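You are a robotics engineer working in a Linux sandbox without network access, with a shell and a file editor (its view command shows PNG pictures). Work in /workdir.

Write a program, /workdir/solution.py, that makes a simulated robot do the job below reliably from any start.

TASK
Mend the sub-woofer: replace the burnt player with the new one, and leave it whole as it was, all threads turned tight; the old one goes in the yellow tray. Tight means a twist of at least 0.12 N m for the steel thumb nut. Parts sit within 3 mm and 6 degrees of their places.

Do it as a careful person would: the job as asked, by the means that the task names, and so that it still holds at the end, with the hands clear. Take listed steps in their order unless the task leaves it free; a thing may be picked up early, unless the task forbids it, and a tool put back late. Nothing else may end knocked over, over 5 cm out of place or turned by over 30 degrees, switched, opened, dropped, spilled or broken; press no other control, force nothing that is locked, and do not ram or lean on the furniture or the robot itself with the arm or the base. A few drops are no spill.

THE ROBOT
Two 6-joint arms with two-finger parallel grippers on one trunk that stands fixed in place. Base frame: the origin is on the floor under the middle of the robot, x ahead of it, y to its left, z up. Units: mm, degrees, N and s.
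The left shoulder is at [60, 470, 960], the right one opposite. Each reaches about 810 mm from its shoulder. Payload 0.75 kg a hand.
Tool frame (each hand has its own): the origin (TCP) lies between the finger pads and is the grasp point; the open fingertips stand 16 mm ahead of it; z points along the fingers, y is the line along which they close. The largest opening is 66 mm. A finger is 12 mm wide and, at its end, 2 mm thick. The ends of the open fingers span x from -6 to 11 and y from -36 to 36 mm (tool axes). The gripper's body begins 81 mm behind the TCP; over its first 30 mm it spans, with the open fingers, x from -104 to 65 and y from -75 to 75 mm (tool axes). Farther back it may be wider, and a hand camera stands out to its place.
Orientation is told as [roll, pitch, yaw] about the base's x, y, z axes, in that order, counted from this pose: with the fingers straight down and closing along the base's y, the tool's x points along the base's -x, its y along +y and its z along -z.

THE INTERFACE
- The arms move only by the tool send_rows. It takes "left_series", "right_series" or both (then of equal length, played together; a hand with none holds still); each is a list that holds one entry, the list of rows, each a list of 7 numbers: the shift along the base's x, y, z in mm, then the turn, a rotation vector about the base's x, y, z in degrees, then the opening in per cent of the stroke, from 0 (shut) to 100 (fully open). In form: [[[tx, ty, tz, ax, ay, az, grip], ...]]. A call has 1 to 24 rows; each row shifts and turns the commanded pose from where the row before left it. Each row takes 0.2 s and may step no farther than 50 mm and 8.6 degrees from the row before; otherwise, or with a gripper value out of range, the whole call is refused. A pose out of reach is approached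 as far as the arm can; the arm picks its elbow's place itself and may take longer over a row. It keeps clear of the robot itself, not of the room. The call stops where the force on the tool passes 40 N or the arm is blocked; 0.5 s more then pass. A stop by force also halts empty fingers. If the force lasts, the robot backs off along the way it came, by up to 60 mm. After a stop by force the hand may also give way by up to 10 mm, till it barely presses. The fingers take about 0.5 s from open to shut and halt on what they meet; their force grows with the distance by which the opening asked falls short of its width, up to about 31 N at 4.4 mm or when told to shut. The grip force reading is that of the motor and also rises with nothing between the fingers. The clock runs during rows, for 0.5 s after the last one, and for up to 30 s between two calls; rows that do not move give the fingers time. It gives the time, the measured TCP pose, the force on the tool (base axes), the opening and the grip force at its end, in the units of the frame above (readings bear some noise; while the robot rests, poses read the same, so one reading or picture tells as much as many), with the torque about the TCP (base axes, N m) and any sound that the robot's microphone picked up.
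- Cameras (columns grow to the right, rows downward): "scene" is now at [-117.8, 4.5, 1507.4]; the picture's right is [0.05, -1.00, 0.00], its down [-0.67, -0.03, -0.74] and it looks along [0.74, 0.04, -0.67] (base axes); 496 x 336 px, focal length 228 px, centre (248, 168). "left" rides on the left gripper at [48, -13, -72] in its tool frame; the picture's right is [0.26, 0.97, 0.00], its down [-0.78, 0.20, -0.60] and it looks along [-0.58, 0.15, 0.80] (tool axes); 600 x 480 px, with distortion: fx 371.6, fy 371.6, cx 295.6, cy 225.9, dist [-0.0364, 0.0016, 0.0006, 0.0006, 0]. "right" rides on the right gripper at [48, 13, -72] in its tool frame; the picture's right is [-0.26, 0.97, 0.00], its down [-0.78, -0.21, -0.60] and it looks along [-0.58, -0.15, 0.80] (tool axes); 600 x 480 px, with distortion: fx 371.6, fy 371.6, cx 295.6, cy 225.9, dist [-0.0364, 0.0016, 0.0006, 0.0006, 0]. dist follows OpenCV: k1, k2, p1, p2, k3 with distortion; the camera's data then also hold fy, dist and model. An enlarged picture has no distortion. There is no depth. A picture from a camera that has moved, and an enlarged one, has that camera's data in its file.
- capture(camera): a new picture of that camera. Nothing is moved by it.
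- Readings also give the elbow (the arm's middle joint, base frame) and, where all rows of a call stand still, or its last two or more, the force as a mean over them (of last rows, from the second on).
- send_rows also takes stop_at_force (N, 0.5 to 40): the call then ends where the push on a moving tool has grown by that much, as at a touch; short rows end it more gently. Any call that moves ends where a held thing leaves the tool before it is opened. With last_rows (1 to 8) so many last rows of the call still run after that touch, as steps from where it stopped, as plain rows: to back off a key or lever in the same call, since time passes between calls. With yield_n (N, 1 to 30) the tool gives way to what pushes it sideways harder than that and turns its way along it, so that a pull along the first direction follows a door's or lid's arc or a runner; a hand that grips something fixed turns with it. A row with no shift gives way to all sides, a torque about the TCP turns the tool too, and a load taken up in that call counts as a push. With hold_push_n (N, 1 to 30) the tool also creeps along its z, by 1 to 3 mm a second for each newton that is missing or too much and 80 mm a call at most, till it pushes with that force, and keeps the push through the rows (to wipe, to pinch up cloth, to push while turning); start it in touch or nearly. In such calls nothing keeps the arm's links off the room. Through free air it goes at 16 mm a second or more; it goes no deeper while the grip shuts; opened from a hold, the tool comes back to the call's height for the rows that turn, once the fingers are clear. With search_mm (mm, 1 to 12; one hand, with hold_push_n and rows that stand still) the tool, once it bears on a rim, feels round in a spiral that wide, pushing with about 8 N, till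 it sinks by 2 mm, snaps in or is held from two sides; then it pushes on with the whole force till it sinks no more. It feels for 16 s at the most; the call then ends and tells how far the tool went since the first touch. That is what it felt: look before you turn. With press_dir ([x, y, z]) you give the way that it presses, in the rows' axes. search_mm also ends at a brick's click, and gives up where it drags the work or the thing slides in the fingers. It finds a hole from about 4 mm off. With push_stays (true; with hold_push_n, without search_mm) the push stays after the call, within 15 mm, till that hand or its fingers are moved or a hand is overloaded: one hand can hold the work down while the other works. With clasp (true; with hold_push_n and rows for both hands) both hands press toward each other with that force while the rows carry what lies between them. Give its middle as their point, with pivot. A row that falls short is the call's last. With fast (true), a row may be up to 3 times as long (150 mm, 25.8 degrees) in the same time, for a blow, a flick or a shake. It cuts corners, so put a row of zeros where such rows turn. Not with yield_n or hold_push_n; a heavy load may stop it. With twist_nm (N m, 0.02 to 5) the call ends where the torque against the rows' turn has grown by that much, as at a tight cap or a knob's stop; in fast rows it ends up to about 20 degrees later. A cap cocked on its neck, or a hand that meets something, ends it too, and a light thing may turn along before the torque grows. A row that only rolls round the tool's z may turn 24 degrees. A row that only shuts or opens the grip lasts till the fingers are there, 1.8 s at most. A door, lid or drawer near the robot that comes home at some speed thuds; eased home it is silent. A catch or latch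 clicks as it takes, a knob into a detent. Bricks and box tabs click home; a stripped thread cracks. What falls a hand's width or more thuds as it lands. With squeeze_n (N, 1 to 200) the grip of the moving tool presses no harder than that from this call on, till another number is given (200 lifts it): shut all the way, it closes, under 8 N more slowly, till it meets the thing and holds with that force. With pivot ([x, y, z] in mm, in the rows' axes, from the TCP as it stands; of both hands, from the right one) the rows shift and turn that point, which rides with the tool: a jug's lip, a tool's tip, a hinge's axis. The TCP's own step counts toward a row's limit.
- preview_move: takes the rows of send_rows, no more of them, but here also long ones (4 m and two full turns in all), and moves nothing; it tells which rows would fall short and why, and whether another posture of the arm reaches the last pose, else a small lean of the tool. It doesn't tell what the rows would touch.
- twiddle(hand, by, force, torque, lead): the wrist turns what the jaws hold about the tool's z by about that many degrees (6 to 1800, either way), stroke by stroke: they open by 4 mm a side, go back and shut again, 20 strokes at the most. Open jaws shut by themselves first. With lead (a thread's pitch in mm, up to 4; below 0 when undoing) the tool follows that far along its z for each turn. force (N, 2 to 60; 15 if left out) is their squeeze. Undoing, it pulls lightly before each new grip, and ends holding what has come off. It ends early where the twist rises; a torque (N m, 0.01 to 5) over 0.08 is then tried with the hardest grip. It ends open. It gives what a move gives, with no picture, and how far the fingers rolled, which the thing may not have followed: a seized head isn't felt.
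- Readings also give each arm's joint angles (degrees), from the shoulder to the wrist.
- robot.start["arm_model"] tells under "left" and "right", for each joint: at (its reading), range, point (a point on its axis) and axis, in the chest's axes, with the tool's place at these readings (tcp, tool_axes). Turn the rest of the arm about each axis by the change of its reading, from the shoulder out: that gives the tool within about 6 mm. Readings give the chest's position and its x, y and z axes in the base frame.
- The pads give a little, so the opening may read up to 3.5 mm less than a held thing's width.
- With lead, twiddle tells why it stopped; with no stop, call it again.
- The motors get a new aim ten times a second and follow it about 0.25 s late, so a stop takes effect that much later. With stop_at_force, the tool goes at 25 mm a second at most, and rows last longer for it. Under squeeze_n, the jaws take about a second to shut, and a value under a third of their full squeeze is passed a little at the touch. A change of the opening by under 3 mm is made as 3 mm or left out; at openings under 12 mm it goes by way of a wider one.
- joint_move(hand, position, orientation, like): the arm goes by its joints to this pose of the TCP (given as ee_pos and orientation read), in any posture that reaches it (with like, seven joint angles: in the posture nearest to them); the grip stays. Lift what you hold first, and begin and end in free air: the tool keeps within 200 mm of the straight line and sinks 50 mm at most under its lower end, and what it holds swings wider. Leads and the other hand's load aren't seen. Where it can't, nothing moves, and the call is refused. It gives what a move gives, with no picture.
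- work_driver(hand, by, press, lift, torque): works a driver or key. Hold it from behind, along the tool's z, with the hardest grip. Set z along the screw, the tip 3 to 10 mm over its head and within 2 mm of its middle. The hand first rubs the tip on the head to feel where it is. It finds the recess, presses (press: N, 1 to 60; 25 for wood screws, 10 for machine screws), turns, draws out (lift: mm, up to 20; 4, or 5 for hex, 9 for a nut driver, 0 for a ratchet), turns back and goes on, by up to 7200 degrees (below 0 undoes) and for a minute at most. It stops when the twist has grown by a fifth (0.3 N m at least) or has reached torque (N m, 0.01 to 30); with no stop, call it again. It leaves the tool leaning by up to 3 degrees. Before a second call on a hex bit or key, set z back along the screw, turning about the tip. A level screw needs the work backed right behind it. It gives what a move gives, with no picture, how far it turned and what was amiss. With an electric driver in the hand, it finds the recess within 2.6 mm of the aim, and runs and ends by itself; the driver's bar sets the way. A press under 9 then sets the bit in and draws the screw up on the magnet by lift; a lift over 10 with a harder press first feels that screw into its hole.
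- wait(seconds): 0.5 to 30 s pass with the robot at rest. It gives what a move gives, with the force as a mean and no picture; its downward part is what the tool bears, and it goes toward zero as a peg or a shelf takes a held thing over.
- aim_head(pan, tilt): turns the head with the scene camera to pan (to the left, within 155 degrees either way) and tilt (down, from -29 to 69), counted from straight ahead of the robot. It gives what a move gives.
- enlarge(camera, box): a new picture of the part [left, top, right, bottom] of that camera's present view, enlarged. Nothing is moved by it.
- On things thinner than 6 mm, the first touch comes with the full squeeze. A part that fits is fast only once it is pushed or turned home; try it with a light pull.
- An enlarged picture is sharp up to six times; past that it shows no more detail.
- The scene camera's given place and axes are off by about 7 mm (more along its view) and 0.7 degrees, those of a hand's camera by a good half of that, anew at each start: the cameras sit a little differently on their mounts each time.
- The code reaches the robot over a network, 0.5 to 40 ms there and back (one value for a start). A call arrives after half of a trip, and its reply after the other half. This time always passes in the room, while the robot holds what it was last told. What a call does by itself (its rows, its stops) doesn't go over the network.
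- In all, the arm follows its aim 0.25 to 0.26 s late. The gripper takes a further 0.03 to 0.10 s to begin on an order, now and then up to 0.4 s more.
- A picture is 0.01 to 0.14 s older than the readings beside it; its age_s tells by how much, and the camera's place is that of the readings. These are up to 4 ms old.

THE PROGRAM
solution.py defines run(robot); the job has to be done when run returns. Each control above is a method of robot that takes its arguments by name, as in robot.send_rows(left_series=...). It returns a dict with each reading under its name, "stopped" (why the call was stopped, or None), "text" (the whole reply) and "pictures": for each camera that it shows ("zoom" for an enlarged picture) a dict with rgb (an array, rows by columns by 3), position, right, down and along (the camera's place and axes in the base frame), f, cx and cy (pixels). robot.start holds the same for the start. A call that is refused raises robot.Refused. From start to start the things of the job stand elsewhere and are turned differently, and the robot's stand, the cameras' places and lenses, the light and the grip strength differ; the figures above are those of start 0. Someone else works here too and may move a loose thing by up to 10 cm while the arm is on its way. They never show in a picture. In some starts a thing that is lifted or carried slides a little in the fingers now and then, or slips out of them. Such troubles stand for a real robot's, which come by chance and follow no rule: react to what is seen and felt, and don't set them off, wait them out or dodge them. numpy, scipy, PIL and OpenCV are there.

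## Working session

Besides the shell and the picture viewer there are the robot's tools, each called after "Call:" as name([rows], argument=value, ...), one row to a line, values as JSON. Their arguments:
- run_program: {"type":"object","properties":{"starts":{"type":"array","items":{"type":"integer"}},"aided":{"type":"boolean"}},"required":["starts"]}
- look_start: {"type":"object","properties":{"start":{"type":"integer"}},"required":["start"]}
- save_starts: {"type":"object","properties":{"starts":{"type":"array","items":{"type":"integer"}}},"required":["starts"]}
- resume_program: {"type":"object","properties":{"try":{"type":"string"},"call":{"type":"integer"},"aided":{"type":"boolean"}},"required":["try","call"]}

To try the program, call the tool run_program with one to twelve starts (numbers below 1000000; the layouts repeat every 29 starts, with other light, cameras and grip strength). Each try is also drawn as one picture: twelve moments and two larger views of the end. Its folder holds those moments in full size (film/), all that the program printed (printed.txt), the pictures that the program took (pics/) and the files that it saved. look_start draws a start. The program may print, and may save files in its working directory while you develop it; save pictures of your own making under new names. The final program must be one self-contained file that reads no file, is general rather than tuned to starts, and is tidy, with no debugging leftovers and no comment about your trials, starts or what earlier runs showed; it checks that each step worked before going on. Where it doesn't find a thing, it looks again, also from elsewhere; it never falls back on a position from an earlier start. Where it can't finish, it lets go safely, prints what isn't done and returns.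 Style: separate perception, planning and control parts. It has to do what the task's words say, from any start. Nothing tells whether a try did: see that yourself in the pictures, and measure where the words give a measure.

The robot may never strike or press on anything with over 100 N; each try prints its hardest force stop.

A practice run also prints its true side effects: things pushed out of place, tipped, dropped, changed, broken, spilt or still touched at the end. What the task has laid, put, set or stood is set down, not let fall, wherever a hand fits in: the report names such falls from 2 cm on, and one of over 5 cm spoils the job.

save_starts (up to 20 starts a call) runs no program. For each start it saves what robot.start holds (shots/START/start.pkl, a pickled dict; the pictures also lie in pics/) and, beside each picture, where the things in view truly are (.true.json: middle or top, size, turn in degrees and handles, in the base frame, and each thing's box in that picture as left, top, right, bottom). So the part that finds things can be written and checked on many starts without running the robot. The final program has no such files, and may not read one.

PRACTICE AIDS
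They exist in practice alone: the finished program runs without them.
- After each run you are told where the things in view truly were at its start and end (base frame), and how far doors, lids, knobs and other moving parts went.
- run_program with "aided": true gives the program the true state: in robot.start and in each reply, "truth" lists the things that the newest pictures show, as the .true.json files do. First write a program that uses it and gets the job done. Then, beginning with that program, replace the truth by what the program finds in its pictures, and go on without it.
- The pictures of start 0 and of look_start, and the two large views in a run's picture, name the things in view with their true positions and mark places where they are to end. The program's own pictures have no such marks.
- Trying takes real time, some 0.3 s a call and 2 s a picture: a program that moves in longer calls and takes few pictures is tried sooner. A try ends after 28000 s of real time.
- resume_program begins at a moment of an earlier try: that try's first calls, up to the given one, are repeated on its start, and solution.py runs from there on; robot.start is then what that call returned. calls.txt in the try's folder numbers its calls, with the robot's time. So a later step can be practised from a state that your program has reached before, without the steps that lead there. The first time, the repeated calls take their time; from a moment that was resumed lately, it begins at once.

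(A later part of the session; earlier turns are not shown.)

```bash
cd /workdir; cat src/k_job.py
```

```text
# ======================================================================================
# The job
# ======================================================================================

ATTEMPTS = 8


class Job:
    def __init__(self, robot):
        arms = {side: Kinematics(robot.start, side) for side in ("left", "right")}
        calibration = Calibration(arms, shift(z=TABLE_GUESS))
        self.bench = Bench(calibration)
        self.hands = {side: Hand(robot, side, calibration) for side in arms}
        self.eyes = Eyes(robot, self.bench, self.hands, calibration)
        self.planner = Planner(self.bench, arms)
        self.skills = Skills(self.bench, self.hands, self.eyes, self.planner)
        self.home = None

    def steps(self):
        bench = self.bench
        first, second = bench.nuts
        return [("find the things", self.survey, ()),
                ("bring the sub-woofer within reach", self.make_room, ()),
                *[(f"pull off {knob.name}", self.park, (knob,)) for knob in bench.knobs],
                ("lift off the face panel", self.park, (bench.panel,)),
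                *[(f"undo {nut.name}", self.remove_nut, (nut, rest)) for nut, rest in zip(bench.nuts, NUT_RESTS)],
                ("lift off the clamp frame", self.remove_frame, ()),
                ("put the burnt player in the tray", self.discard, ()),
                ("put in the new player", self.insert, (bench.new,)),
                ("put back the clamp frame", self.insert, (bench.frame,)),
                (f"screw on {first.name}", self.screw_on, (first, False)),
                (f"screw on {second.name}", self.screw_on, (second, True)),
                *[(f"tighten {nut.name}", self.screw_on, (nut, True)) for nut in bench.nuts],
                ("press the face panel home", self.push_on, (bench.panel, (12, 0, 32))),
                *[(f"press {knob.name} home", self.push_on, (knob, knob.height * UP)) for knob in bench.knobs],
                ("slide the sub-woofer back", self.slide_back, ())]

    def attempt(self, step, *arguments):
        """Does a step; after a mishap it backs off, looks for what has gone, and tries again."""
        trouble = None
        for _ in range(ATTEMPTS):
            try:
                if trouble:
                    print(f"Trying again: {trouble}.")
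                    for hand in self.hands.values():
                        hand.withdraw()
                if isinstance(trouble, Lost):
                    self.eyes.find_again(trouble.part)
                return step(*arguments)
            except Mishap as mishap:
                trouble = mishap
        raise trouble

    def give_up(self):
        """Sets down what is held, and takes the hands clear."""
        for hand in self.hands.values():
            with suppress(Mishap):
                hand.withdraw()
                if hand.load:
                    self.skills.put_aside(hand.load)
            with suppress(Mishap):
                hand.retire()

    # ---- the steps

    def survey(self):
        self.eyes.survey()
        self.home = self.bench.woofer.pose

    def make_room(self):
        woofer = self.bench.woofer
        self.eyes.review(woofer.pose[:3, 3])
        for slack in np.linspace(EASY_SLACK, LEAST_SLACK + 12, 4):
            with suppress(NoRoom):
                place = self.unhindered(lambda: self.planner.working_place(slack))
                return self.skills.slide(place) if norm(gap(place, woofer.pose)) > 5 else None
        raise NoRoom("the sub-woofer can't be brought within reach")

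    def unhindered(self, plan):
        """Books places by a plan. If only the new player stands in its way, that is moved aside."""
        new = self.bench.new
        self.planner.booked.clear()
        if new.carrier is not None:
            return plan()
        with suppress(NoRoom):
            return plan()
        place, new.local = new.local, None
        try:
            result = plan()
        finally:
            new.local = place
        spots = self.planner.free_spots(new, range(0, 360, 30), 20, 20)
        self.lay(new, None, spots, [max(350 - norm(gap(spot, self.bench.woofer.pose)[:2]), 0) / 3 for spot in spots])
        return result

    def lay(self, part, base, places, prices=0., loosen=None):
        hand, target = self.skills.bring(part, lambda: base.pose @ np.array(places) if base else places, prices, loosen)
        self.skills.set_down(hand, base, target)
        return hand

    def park(self, part):
        """Pulls a push fit off and lays it on the table, leaving room for the face panel."""
        def book():
            return [self.planner.book(other) for other in dict.fromkeys((self.bench.panel, part))][-1]

        if not self.bench.on_table(part):
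            self.eyes.review(self.unhindered(book)[:3, 3])
            self.lay(part, None, [self.unhindered(book)], loosen=self.skills.unplug)

    def remove_nut(self, nut, rest):
        places = [shift(*rest, DECK) @ spin(angle) for angle in (-90, 90)]
        self.lay(nut, self.bench.woofer, places, loosen=self.skills.unscrew)

    def remove_frame(self):
        if not self.bench.on_table(self.bench.frame):
            self.lay(self.bench.frame, self.bench.woofer, FRAME_RESTS)

    def discard(self):
        old, tray, angles = self.bench.old, self.bench.tray, grid((0, 180), (0, -15, 15, -30, 30))
        self.eyes.review(tray.pose[:3, 3])
        hand = self.lay(old, tray, [shift(z=TRAY_FLOOR) @ spin(angle) for angle in angles.sum(1)], np.abs(angles[:, 1]))
        self.eyes.locate(hand, tray)
        corners = apply(inv(tray.pose) @ old.pose, np.concatenate(old.shape.corners))
        if (np.abs(corners[:, :2]) > tray.half + 5).any():
            raise Mishap("the burnt player is not in the tray")

    def insert(self, part):
        if not part.seated:
            places = [part.seat @ spin(angle) for angle in range(0, 360, part.period)]
            hand = self.skills.mate(part, places, part.depth, 2)
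            self.skills.release(hand, self.bench.woofer)
            self.check_seat(hand, part)

    def push_on(self, part, spot):
        """Presses a push fit home: in the grip, and if that is not enough, with the fingertips on a spot."""
        with suppress(NoRoom):
            self.park(part)  # where an earlier attempt has gone wrong
        if part is self.bench.panel and not part.held:  # it hides the sub-woofer from the hand that carries it
            self.eyes.inspect(self.skills.call_hand(self.planner.worker))
        hand = self.skills.mate(part, [part.seat], part.depth, 5)
        home = hand.press(26)
        self.skills.release(hand, self.bench.woofer)
        self.check_seat(hand, part)
        if not home and not self.skills.push_home(hand, part, spot):
            raise Mishap(f"the {part.name} does not go home")

    def check_seat(self, hand, part):
        if part is self.bench.panel:
            self.bench.seat(part)
        self.eyes.confirm(hand, part)
        error = self.bench.off_seat(part)
        aside = norm(error[:2]) + min(error[2], 0) / 2  # a slanting view mixes up height and place
        if aside > 2.5 or abs(error[2]) > 5 or part.period and abs(wrap(error[5], part.period)) > 5:
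            raise Mishap(f"the {part.name} does not sit in its place")
        self.bench.seat(part)

    def screw_on(self, nut, tight):
        skills = self.skills
        if nut.seated:
            leg = self.planner.leg(nut, [nut.pose])
            hand, hold = skills.call_hand(leg.side), leg.grasp
            skills.grasp(hand, nut, spin(-STROKE_TURN / 2) @ hold)
            hand.ease()
        else:
            hand, hold = skills.start_nut(nut)
        if nut.proud:
            skills.spin_nut(hand, nut, hold, -nut.proud / THREAD_PITCH)
        if tight:
            print(f"Tightened {nut.name} to {skills.tighten(hand, nut, hold):.2f} N m.")
        skills.let_go(hand, nut)

    def slide_back(self):
        if norm(gap(self.home, self.bench.woofer.pose)) > 15:
            self.eyes.review(self.home[:3, 3])
            self.skills.slide(self.home)
        for hand in self.hands.values():
            hand.retire()


def run(robot):
    job = Job(robot)
    steps = job.steps()
    for index, (_, step, arguments) in enumerate(steps):
        try:
            job.attempt(step, *arguments)
        except Exception as trouble:
            job.give_up()
            print(f"Stopped: {trouble}. Not done: {'; '.join(name for name, _, _ in steps[index:])}.")
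            return
    print("The sub-woofer is mended.")
```

```bash
cd /workdir; cat src/d_world.py src/g_plan.py
```

```text
# ======================================================================================
# The world as it is believed to be
# ======================================================================================

class Mishap(Exception):
    """A step did not go as expected."""


class NoRoom(Mishap):
    """No place was found for a thing, or no way to get it there."""


class Lost(Mishap):
    """A thing is not where it was believed to be."""

    def __init__(self, part):
        super().__init__(f"the {part.name} is not where it was expected")
        self.part = part


class Part:
    """A loose thing, where it is, and how it is handled.

    It stands on the table or rides on a carrier: the sub-woofer or a hand. `hold` is the place
    of the fingertips on it, `width` the opening read there, `closings` the headings of the hand.
    It meets its mates `depth` above its `seat`, and if it is `plumb`, only an upright hand gets it on and off."""

    def __init__(self, name, shape, seat=(0, 0, 0), hold=(0, 0, 0), width=0., depth=0.,
                 closings=(0, 180), plumb=True, period=360, clearance=16):
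        self.name, self.shape, self.seat = name, shape, shift(*seat)
        self.hold, self.width, self.depth = np.array(hold, float), width, depth
        self.closings, self.plumb = closings, plumb
        self.period = period  # it looks the same after this turn; 0 if it is round
        corners = np.concatenate(shape.corners)
        self.half, self.height = np.abs(corners[:, :2]).max(0), corners[:, 2].max()
        self.gape = min(width + clearance, 66.)
        self.carrier, self.local, self.seated = None, None, False
        self.leg, self.gripped = None, None  # the plan by which it was last taken, and its pose in the tool then

    @property
    def pose(self):
        return self.local if self.carrier is None else self.carrier.pose @ self.local

    @property
    def held(self):
        return self.carrier is not None and not isinstance(self.carrier, Part)

    @property
    def proud(self):
        """How far a seated part still is from being home."""
        return self.local[2, 3] - self.seat[2, 3]

    def place(self, T, carrier=None):
        self.local = T if carrier is None else inv(carrier.pose) @ T
        self.carrier, self.seated = carrier, False


class Woofer(Part):
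    """The cabinet. Its place is part of the calibration, as the arms are gauged against it."""

    def __init__(self, calibration):
        super().__init__("sub-woofer", cabinet_shape(), hold=(*PORT, 143.3), width=57.4,
                         closings=range(0, 360, 10))
        self.calibration = calibration

    @property
    def pose(self):
        return self.calibration.box()

    @contextmanager
    def supposed_at(self, T):
        believed = self.calibration.state.copy()
        self.calibration.state[-4:-2] = T[:2, 3]
        try:
            yield
        finally:
            self.calibration.state = believed


class Bench:
    """All the things of the job."""

    def __init__(self, calibration):
        self.woofer = Woofer(calibration)
        self.knobs = [Part(f"knob {n + 1}", knob_shape(), (*at, 143), (0, 0, 4), 17.1, 11, period=0)
                      for n, at in enumerate(SHAFTS)]
        self.panel = Part("face panel", panel_shape(), (0, 0, DECK), (*PORT, 32.3), 57.4, 15, (90, 270))
        self.nuts = [Part(f"thumb nut {n + 1}", nut_shape(), (*at, 125), (0, 0, 4), 19.4, 11, period=0)
                     for n, at in enumerate(STUDS)]
        self.frame = Part("clamp frame", frame_shape(), (*CRADLE, 119), (0, 0, .8), 36.8, 24, period=180, clearance=8.5)
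        self.old, self.new = (Part(name, player_shape(new), (*CRADLE, DECK), (0, 0, 16), 20.9, 4, plumb=False)
                              for name, new in (("burnt player", False), ("new player", True)))
        self.tray = Part("yellow tray", tray_shape(), period=180)
        self.parts = [*self.knobs, self.panel, *self.nuts, self.frame, self.old]
        for part in self.parts:
            self.seat(part)
        self.parts += [self.new, self.tray]
        self.flat = [self.panel, self.frame]
        self.ground = None  # a map of the table and of what else stands on it

    @property
    def table(self):
        return self.woofer.pose[2, 3]

    def seat(self, part, proud=0.):
        part.carrier, part.local, part.seated = self.woofer, shift(z=proud) @ part.seat, True

    def floors(self, part):
        """The heights over the table at which a part may have come to stand."""
        if part in (self.tray, self.panel) or self.ground is None:
            return [0]
        return [0, PANEL_TOP] if self.panel.seated else [0, DECK, PANEL_TOP - DECK]

    def footing(self, part):
        """A part's place, at the height of what it stands on."""
        x, y, z = part.pose[:3, 3]
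        return np.array([x, y, min(self.table + np.array(self.floors(part)), key=lambda floor: abs(floor - z))])

    def on_table(self, part):
        return part.carrier is None and tilt(part.pose) < 8 and part.pose[2, 3] < self.table + 12

    def off_seat(self, part, T=None):
        """The shift and the turn by which a part, or a pose of it, is out of its seat."""
        return gap(part.pose if T is None else T, self.woofer.pose @ part.seat)

    def assembly(self):
        """The cabinet with the parts that are in their seats, as one shape."""
        shape = Shape(2.).join(self.woofer.shape, (0, 0, 0))
        for part in self.parts:
            if part.seated:
                shape.join(part.shape, part.local[:3, 3])
        return shape

    def resting(self, but=None):
        """The things whose place is known and that no hand holds."""
        return [thing for thing in (self.woofer, *self.parts) if thing is not but and thing.pose is not None
                and (thing.carrier is None or thing.carrier is self.woofer and but is not self.woofer)]


# ======================================================================================
# Planning
# ======================================================================================

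CRUISE = 180.  # the height over the table that fingers and loads keep on their way
LEAST_SLACK, EASY_SLACK = 16., 55.  # an arm that is nearly stretched moves in jerks and misreads forces
STAND_FRONT = 256.  # the x behind which a lowered gripper meets the robot's own stand
LEANS = np.arange(-50, 51, 10)
FIT_FORCE, CABINET_WEIGHT = 25., 17.  # N
NUT_RESTS = [(-70., 3.), (-20., 3.)]  # where the nuts and the clamp frame wait in the open cabinet
FRAME_RESTS = np.array([shift(*PORT, TUBE_TOP) @ spin(angle) for angle in (0, 180)])


class Relief:
    """A map of heights over the table, to tell where hands and parts have room."""

    def __init__(self, bench, but=None, booked=()):
        self.table = bench.table
        self.heights = bench.ground.copy()
        for shape, T in [(thing.shape, thing.pose) for thing in bench.resting(but)] + list(booked):
            for corners in shape.corners:
                corners, patch = apply(T, corners), np.zeros_like(self.heights)
                cv2.fillConvexPoly(patch, cv2.convexHull(map_cells(corners)), corners[:, 2].max() - self.table)
                np.maximum(self.heights, patch, out=self.heights)
        self._grown = {0: self.heights}

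    def top(self, points, margin=0):
        """The greatest height within the margin of each point."""
        if margin not in self._grown:
            self._grown[margin] = cv2.dilate(self.heights, disc(margin))
        cells = map_cells(points)
        return self._grown[margin][cells[..., 1], cells[..., 0]]

    def has_room(self, part, poses, margin, level=0.):
        outline = grid(*[np.linspace(-half, half, int(half / 5) + 2) for half in part.half], [0])
        if not part.period:
            outline, margin = np.zeros((1, 3)), margin + part.half[0]
        heights = self.top(spread_out(poses, outline), margin)
        return (np.abs(heights - level) < 1).all(-1)

    def clears(self, arm, tools, opening, margin):
        """Which of the tool poses leave fingers, gripper and forearm clear of everything."""
        fingers, body = hand_points(opening)
        wrist = arm.wrist(tools)[:, None]
        forearm = wrist + unit(arm.shoulder - wrist) * np.arange(0, 241, 40)[:, None]
        free = np.ones(len(tools), bool)
        for points, around, above in ((spread_out(tools, fingers), margin / 5, -4),
                                      (spread_out(tools, body), margin, 6), (forearm, 35, 35)):
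            free &= (points[..., 2] - self.table - self.top(points, around) > above).all(-1)
        return free


def hand_points(opening):
    """Points on the fingers, and on the rail, the cameras and the wrist behind them (tool frame)."""
    fingers = np.array([(x, side * (opening / 2 + y), TIP - h)
                        for h in (0, 6, 13, 21, 30, 42, 55, 70, 85) for side in (-1, 1)
                        for x, y in ((-2.6 - .36 * h, 0), (7.2 + .2 * h, 0), (7.2 + .2 * h, 2 + .44 * h))])
    return fingers, np.r_[grid((-32, 0, 32), np.linspace(-75, 75, 9), (-81, -105)),
                          grid((-16, 16), np.linspace(-1, 1, 7) * (opening / 2 + 42), [-68]),
                          grid((-104, -85, -66, -48, 48, 65), (-28, 0, 28), (-81, -105, -130)),
                          grid((-36, 36), (-36, 36), (-130, -160, -190, -225))]


def spread_out(poses, points):
    return np.einsum("nij,pj->npi", poses[:, :3, :3], points, optimize=True) + poses[:, None, :3, 3]


def grasps(part, leans=(0,), slides=(0,), rocks=(0,)):
    """The tool's poses on a part, and how much of a makeshift each is. The tool may lean
    about the closing line, be slid along the part, and be rocked about the part's length."""
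    choices, poses = grid(part.closings, leans, slides, rocks), []
    for closing, lean, slide, rock in choices:
        rise = 4 * np.cos(np.radians(lean)) + 5 * abs(np.sin(np.radians(lean)))
        poses.append(shift(*part.hold + (slide, 0, rise)) @ pose(turn((rock, 0, 0))) @ spin(closing)
                     @ pose(FINGERS_DOWN @ turn((0, lean, 0))) @ shift(-1.5, 0, 4 - TIP + np.radians(abs(rock)) * part.width / 2))
    return np.array(poses), np.abs(choices[:, 1:]) @ (1, 1, 2)


def within_reach(arm, tool, spare=8.):
    """The tool's pose, leaned about the fingertips as far as the arm needs to get there."""
    tip = shift(*apply(tool, TIP * UP))
    lean = tip @ pose(turn(.5 * np.cross(arm.outward(tip[:3, 3]), UP))) @ inv(tip)
    for _ in range(140):
        if arm.slack(tool) >= spare:
            break
        tool = lean @ tool
    return tool


def leaning(arm, place, roll, lean, aside=0.):
    """The turn of a tool at a place: rolled from facing outward, then leaned outward or aside from that."""
    axis = turn(aside * UP) @ np.cross(arm.outward(place), UP)
    return turn(lean * axis) @ turn((arm.bearing(place) + roll) * UP) @ FINGERS_DOWN


def viewpoint(arm, mount, target, distance, roll=0., lean=0.):
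    """A tool pose from which the hand's camera has the target in plain view."""
    sight = mount[:3, :3] @ unit((0, -.24, 1))
    for lean in np.arange(lean, 75, 2):
        R = leaning(arm, target, roll, lean)
        tool = pose(R, target - R @ (mount[:3, 3] + distance * sight))
        if arm.slack(tool) > 20:
            break
    return tool


def route(arm, start, goal, height):
    """Tool poses that lead up to the height, across, and down to the goal, a row apart."""
    def describe(tool):
        lean = turn(-arm.bearing(tool[:3, 3]) * UP) @ np.cross(-UP, tool[:3, 2])
        return np.r_[tool[:3, 3], unit(lean) * (180 - tilt(tool)), arm.roll(tool)]

    def build(state):
        return pose(turn(arm.bearing(state[:3]) * UP) @ turn(state[3:6]) @ turn(state[6] * UP) @ FINGERS_DOWN, state[:3])

    corners = np.array([describe(start)] * 2 + [describe(goal)] * 2)
    corners[1:3, 2] = np.maximum(corners[1:3, 2], height)
    poses = []
    for here, there, pace in zip(corners, corners[1:], (20, 44, 20)):
        change = there - here
        swing = 10 * max(norm(gap(build(here + change * (share + .1)), build(here + change * share))[3:]) for share in (0, .45, .9))
        count = int(np.ceil(max(norm(change[:3]) / pace, swing / 8) - .01))
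        poses += [within_reach(arm, build(here + change * (k + 1) / count)) for k in range(count)]
        poses += poses[-1:]
    return poses


class Leg:
    """One pick and place: which arm takes the part, as standing how, by which grasp, to where."""

    def __init__(self, side, stance, grasp, makeshift, target, last):
        self.side, self.stance, self.grasp, self.makeshift = side, stance, grasp, makeshift
        self.target, self.last = target, last


class Planner:
    def __init__(self, bench, arms):
        self.bench, self.arms = bench, arms
        self.sides = list(arms)
        self.worker = None  # the arm that takes the sub-woofer apart
        self.booked = {}  # the parking place of each part
        self.shunned = []  # tool poses at which a grasp has failed

    def costs(self, part, poses, choice, relief, spare=0.):
        """What it costs to hold a part at each pose, by arm and grasp; infinite where it can't be."""
        holds, makeshift = choice
        tools = np.asarray(poses).reshape(-1, 1, 4, 4) @ holds
        raised = tools.copy()
        raised[..., 2, 3] = np.minimum(tools[..., 2, 3] + 100, relief.table + CRUISE + 2 * TIP)
        alike = [np.abs(tools - tool)[..., :3, :] < (.1, .1, .1, 8) for tool in self.shunned]
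        failures = sum(same.all((-1, -2)) + .6 * same[..., 3].all(-1) for same in alike)
        costs = np.full((len(tools), len(self.arms), len(holds)), np.inf)
        for index, arm in enumerate(self.arms.values()):
            roll, slack = np.abs(arm.roll(tools)), arm.slack(shift(z=part.depth + 15) @ tools)
            near = np.linalg.norm((arm.wrist(tools) - arm.shoulder)[..., :2], axis=-1)
            fine = (slack > LEAST_SLACK + spare) & (roll < 135 - spare) & (near > 215 + spare)
            fine &= tools[..., 0, 3] - 80 * tools[..., 0, 2] > STAND_FRONT + spare
            fine &= np.abs(arm.bend(raised) - 65) < 45 - min(spare, 0) / 2
            if fine.any():
                fine[fine] = relief.clears(arm, tools[fine], part.gape, 10 + spare)
            price = makeshift + (roll / 30) ** 2 + np.maximum(EASY_SLACK - slack, 0) + 50 * failures
            costs[:, index] = np.where(fine, price, np.inf)
        return costs

    def stances(self, part):
        """Turns of a part that don't matter, or that the closing fingers will give it, and their costs."""
        if part.seated:
            return [(np.eye(4), 0)]
        if not part.period:
            return [(spin(angle), 25 * bool(angle) + abs(angle) / 3) for angle in range(-90, 90, 15)]
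        if not part.plumb:
            middle = shift(z=part.height * 2 / 3)
            return [(middle @ spin(swing) @ pose(turn((rock, 0, 0))) @ inv(middle), 8 * abs(rock) + 5 * abs(swing))
                    for rock, swing in grid((0, -8, 8, -16, 16, -24, 24), (0, -15, 15))]
        return [(np.eye(4), 0)]

    def booked_relief(self, part):
        return Relief(self.bench, part, [(other.shape, T) for other, T in self.booked.items() if other is not part])

    def free_spots(self, part, headings, margin, pitch=15):
        """The poses on the bare table where a part has room, also from the places booked for others.
        The clamp frame has its rest in the open cabinet as well."""
        relief = self.booked_relief(part)
        places = grid(np.arange(*MAP_X, pitch), np.arange(*MAP_Y, pitch), [self.bench.table])
        places = places[relief.top(places, margin) == 0]
        poses = np.array([shift(*place) @ spin(angle) for place in places for angle in headings]).reshape(-1, 4, 4)
        poses = poses[relief.has_room(part, poses, margin)]
        if part is self.bench.frame and not self.bench.panel.seated:
            return np.r_[poses, self.bench.woofer.pose @ FRAME_RESTS]
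        return poses

    def choice(self, part, relief):
        """The grasps worth weighing for a part; the last is the one by which a hand holds it, if one does."""
        choices = [grasps(part, LEANS)]
        if part.held:
            choices.append(([part.leg.grasp], [part.leg.makeshift]))
        elif part is self.bench.frame and not part.seated:
            more = grasps(part, LEANS, (0, -12, 12, -24, 24, -36, 36, -50, 50), (0, -8, 8, -16, 16))
            best = self.taking_costs(part, [part.pose], more, relief).min((0, 1)).argsort()[:12]
            choices.append([column[best] for column in more])
        return [np.concatenate(column) for column in zip(*choices)]

    def eased_costs(self, *question):
        return np.minimum(self.costs(*question), self.costs(*question, -6) + 60)

    def taking_costs(self, part, *question):
        """The loose clamp frame may lie among the parts on the deck; it is best taken where there is room to spare."""
        costs = self.eased_costs(part, *question)
        if part is self.bench.frame and not part.seated:
            costs += 150 * np.isinf(self.costs(part, *question, 10))
        return costs

    def leg(self, part, goals, prices=0.):
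        """The first leg of the cheapest way to one of the goals, if need be by way of the table."""
        relief, goals = Relief(self.bench, part), np.reshape(goals, (-1, 4, 4))
        holds, makeshift = choice = self.choice(part, relief)
        turns, turn_costs = map(np.array, zip(*self.stances(part)))
        take = self.taking_costs(part, part.pose @ turns, choice, relief) + turn_costs[:, None, None]
        direct = self.eased_costs(part, goals, choice, relief) + np.reshape(prices, (-1, 1, 1))
        if part.plumb:
            take[..., (makeshift > 0) & part.seated] = np.inf
            direct[..., (makeshift > 0) & any(norm(self.bench.off_seat(part, goal)[:3]) < 10 for goal in goals[:1])] = np.inf
        if part.held:
            take[:] = np.inf
            take[0, self.sides.index(part.leg.side), -1] = 0
        put, targets = direct, goals
        for bearable, margin, spare, pitch in ((120, 25, 8, 25), (500, 13, 0, 15)):
            if len(goals) and (take.min(0) + put.min(0)).min() > bearable:
                spots = self.free_spots(part, range(0, 360, 20 if part.period else 45), margin, pitch)
                stop, targets = self.costs(part, spots, choice, relief, spare), np.r_[goals, spots]
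                for _ in range(2):
                    put = np.r_[direct, stop + (stop + put.min(0)).min((1, 2), keepdims=True) + 80]
        total = take.min(0) + put.min(0, initial=np.inf)
        if not np.isfinite(total.min()):
            raise NoRoom(f"no way was found to move the {part.name}")
        arm, grasp = np.unravel_index(total.argmin(), total.shape)
        stance, target = take[:, arm, grasp].argmin(), put[:, arm, grasp].argmin()
        return Leg(self.sides[arm], turns[stance], holds[grasp], makeshift[grasp], targets[target], target < len(goals))

    def turning_places(self, part, target):
        """The wide face panel goes straight over the cabinet's edge, and is turned only above the table."""
        box = self.bench.woofer.pose
        near, far = sorted((inv(box) @ T for T in (part.pose, target)), key=lambda T: norm(T[:2, 3]))
        crosses = part is self.bench.panel and norm(near[:2, 3]) < 30 and abs(heading(far)) > 25
        return [box @ shift(*far[:2, 3], CRUISE)] if crosses else []

    def deepened(self, arm, part, hold):
        """A grasp that goes past the underside of the thin clamp frame, as far as there is room."""
        if part is not self.bench.frame:
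            return hold
        holds = np.array([hold @ shift(z=depth) for depth in (4.5, 2, 0)])
        free = Relief(self.bench, part).clears(arm, shift(z=-3) @ part.pose @ holds[:-1], part.gape, 4)
        return holds[np.argmax([*free, True])]

    def book(self, part, cramped=True):
        """Books a place on the table for a seated part, near its seat and well clear of other things."""
        relief = self.booked_relief(part)
        seat = self.bench.woofer.pose @ part.seat
        tools = shift(z=part.depth + 15) @ seat @ grasps(part)[0]
        usable = np.array([(arm.slack(tools) > LEAST_SLACK) & (abs(arm.roll(tools)) < 125) & (side == self.worker)
                           for side, arm in self.arms.items()])
        for margin, spare, pitch in ((26, 12, 15), (20, 8, 15), (13, 2, 10), (10, -2, 7.5))[:4 if cramped else 2]:
            spots = self.free_spots(part, heading(seat) + np.arange(-120, 121, 2 * pitch), margin, pitch)
            if part is self.bench.panel and margin >= 20:  # no leaning hand could fetch it if it were pushed away
                spots = spots[self.arms[self.worker].slack(spots @ grasps(part)[0][0]) > 120]
            costs = np.where(usable, self.costs(part, spots, grasps(part), relief, spare), np.inf).min((1, 2))
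            costs += [norm(gap(spot, seat)) / 5 + max(STAND_FRONT + 80 - apply(spot, part.hold)[0], 0) / 2 for spot in spots]
            if np.isfinite(costs).any():
                self.booked[part] = spots[costs.argmin()]
                return self.booked[part]
        raise NoRoom(f"there is no room on the table for the {part.name}")

    def slide_is_free(self, goals, margin):
        woofer, relief = self.bench.woofer, Relief(self.bench, self.bench.woofer)
        free = relief.has_room(woofer, goals, margin)
        for share in (.3, .6):
            free &= relief.has_room(woofer, share * goals + (1 - share) * woofer.pose, 0)
        return free

    def working_place(self, wanted):
        """The nearest place for the sub-woofer where the arm with more room reaches every part
        upright and with the slack wanted, and that leaves room for the face panel."""
        bench, box = self.bench, self.bench.woofer.pose
        if self.worker is None:
            spots = self.free_spots(bench.frame, (0, 90), 30) @ grasps(bench.frame)[0][0]
            self.worker = max(self.arms, key=lambda side: np.sum(self.arms[side].slack(spots) > 30))
        tools = np.array([shift(z=part.depth + 15) @ part.seat @ grasps(part)[0][0]
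                          for part in (bench.panel, bench.frame, *bench.knobs, *bench.nuts)])
        steps = sorted(grid(np.arange(-200, 201, 5), np.arange(-200, 201, 5)), key=norm)
        places = np.array([shift(*step) @ box for step in steps])
        slack = self.arms[self.worker].slack(places[:, None] @ tools).min(1)
        if slack[0] > max(wanted - 15, LEAST_SLACK + 4):
            places = places[:1]
        else:
            places = places[np.abs(slack - wanted) < 3]
            places = places[self.slide_is_free(places, 18)]
        for place in places[:25:8]:
            with bench.woofer.supposed_at(place), suppress(NoRoom):
                self.book(bench.panel, cramped=wanted < 2 * LEAST_SLACK)
                self.booked[bench.woofer] = place
                return place
        raise NoRoom("the sub-woofer can't be brought within reach")

    def slide(self, goal):
        """The arm and the grasp on the port's ring by which to slide the sub-woofer to the goal."""
        woofer, choice = self.bench.woofer, grasps(self.bench.woofer, LEANS)
        costs = (self.costs(woofer, [woofer.pose], choice, Relief(self.bench))
                 + self.costs(woofer, [goal], choice, Relief(self.bench, woofer)))[0]
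        if not np.isfinite(costs.min()):
            raise Mishap("the sub-woofer is out of reach")
        arm, grasp = np.unravel_index(costs.argmin(), costs.shape)
        return self.sides[arm], choice[0][grasp]

    def steadying(self, arm, part, puller):
        """The pose of shut fingers that best keeps the cabinet from tipping while another tool pulls at a part."""
        if part is self.bench.panel:
            spots = grid(CRADLE[0] + np.arange(-10, 23, 4), [CRADLE[1]], [PANEL_TOP + 1])
        else:
            spots = grid(np.arange(-90, 21, 10), (-60, -15, 0, 15), [PANEL_TOP])
        edges, distances = np.r_[np.eye(2), -np.eye(2)], np.tile(self.bench.panel.half, 2)
        tipping = FIT_FORCE * (distances + edges @ apply(part.seat, part.hold)[:2]) - CABINET_WEIGHT * distances
        tools, costs = [], []
        for spot in spots:
            place = apply(self.bench.woofer.pose, spot)
            for roll, lean, aside in grid((-45, 0, 45), (50, 56, 62), (-25, 25)):
                R = leaning(arm, place, roll - aside, lean, aside)
                lowest = min(grid((-2.6, 7.2), (-2, 2), [TIP]), key=lambda corner: R[2] @ corner)
                tools.append(pose(R, place - R @ lowest))
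                costs.append((tipping / (distances + edges @ spot[:2])).max() + lean / 10)
        tools, other = np.array(tools), cKDTree(apply(puller, np.concatenate(hand_points(part.width))))
        swept = np.concatenate([points - back * UP for points in hand_points(0) for back in (0, 40, 80)])
        room = other.query(spread_out(shift(z=10) @ tools, swept), distance_upper_bound=45)[0].min(1)
        fine = (room > 22) & (arm.slack(tools) > LEAST_SLACK) & (arm.bend(tools) > 20)
        fine &= Relief(self.bench).clears(arm, shift(z=2) @ tools, 0, 10)
        if not fine.any():
            raise Mishap("the other hand can't hold the sub-woofer down")
        costs += np.maximum(40 - room, 0) + 5 * np.maximum(25 - arm.slack(tools), 0)
        if part is self.bench.panel:  # it jumps up as it comes free, so no finger should lie flat over it
            costs += 100 * (np.abs(tools[:, 2, 1]) > .7)
        return tools[np.where(fine, costs, np.inf).argmin()]
```

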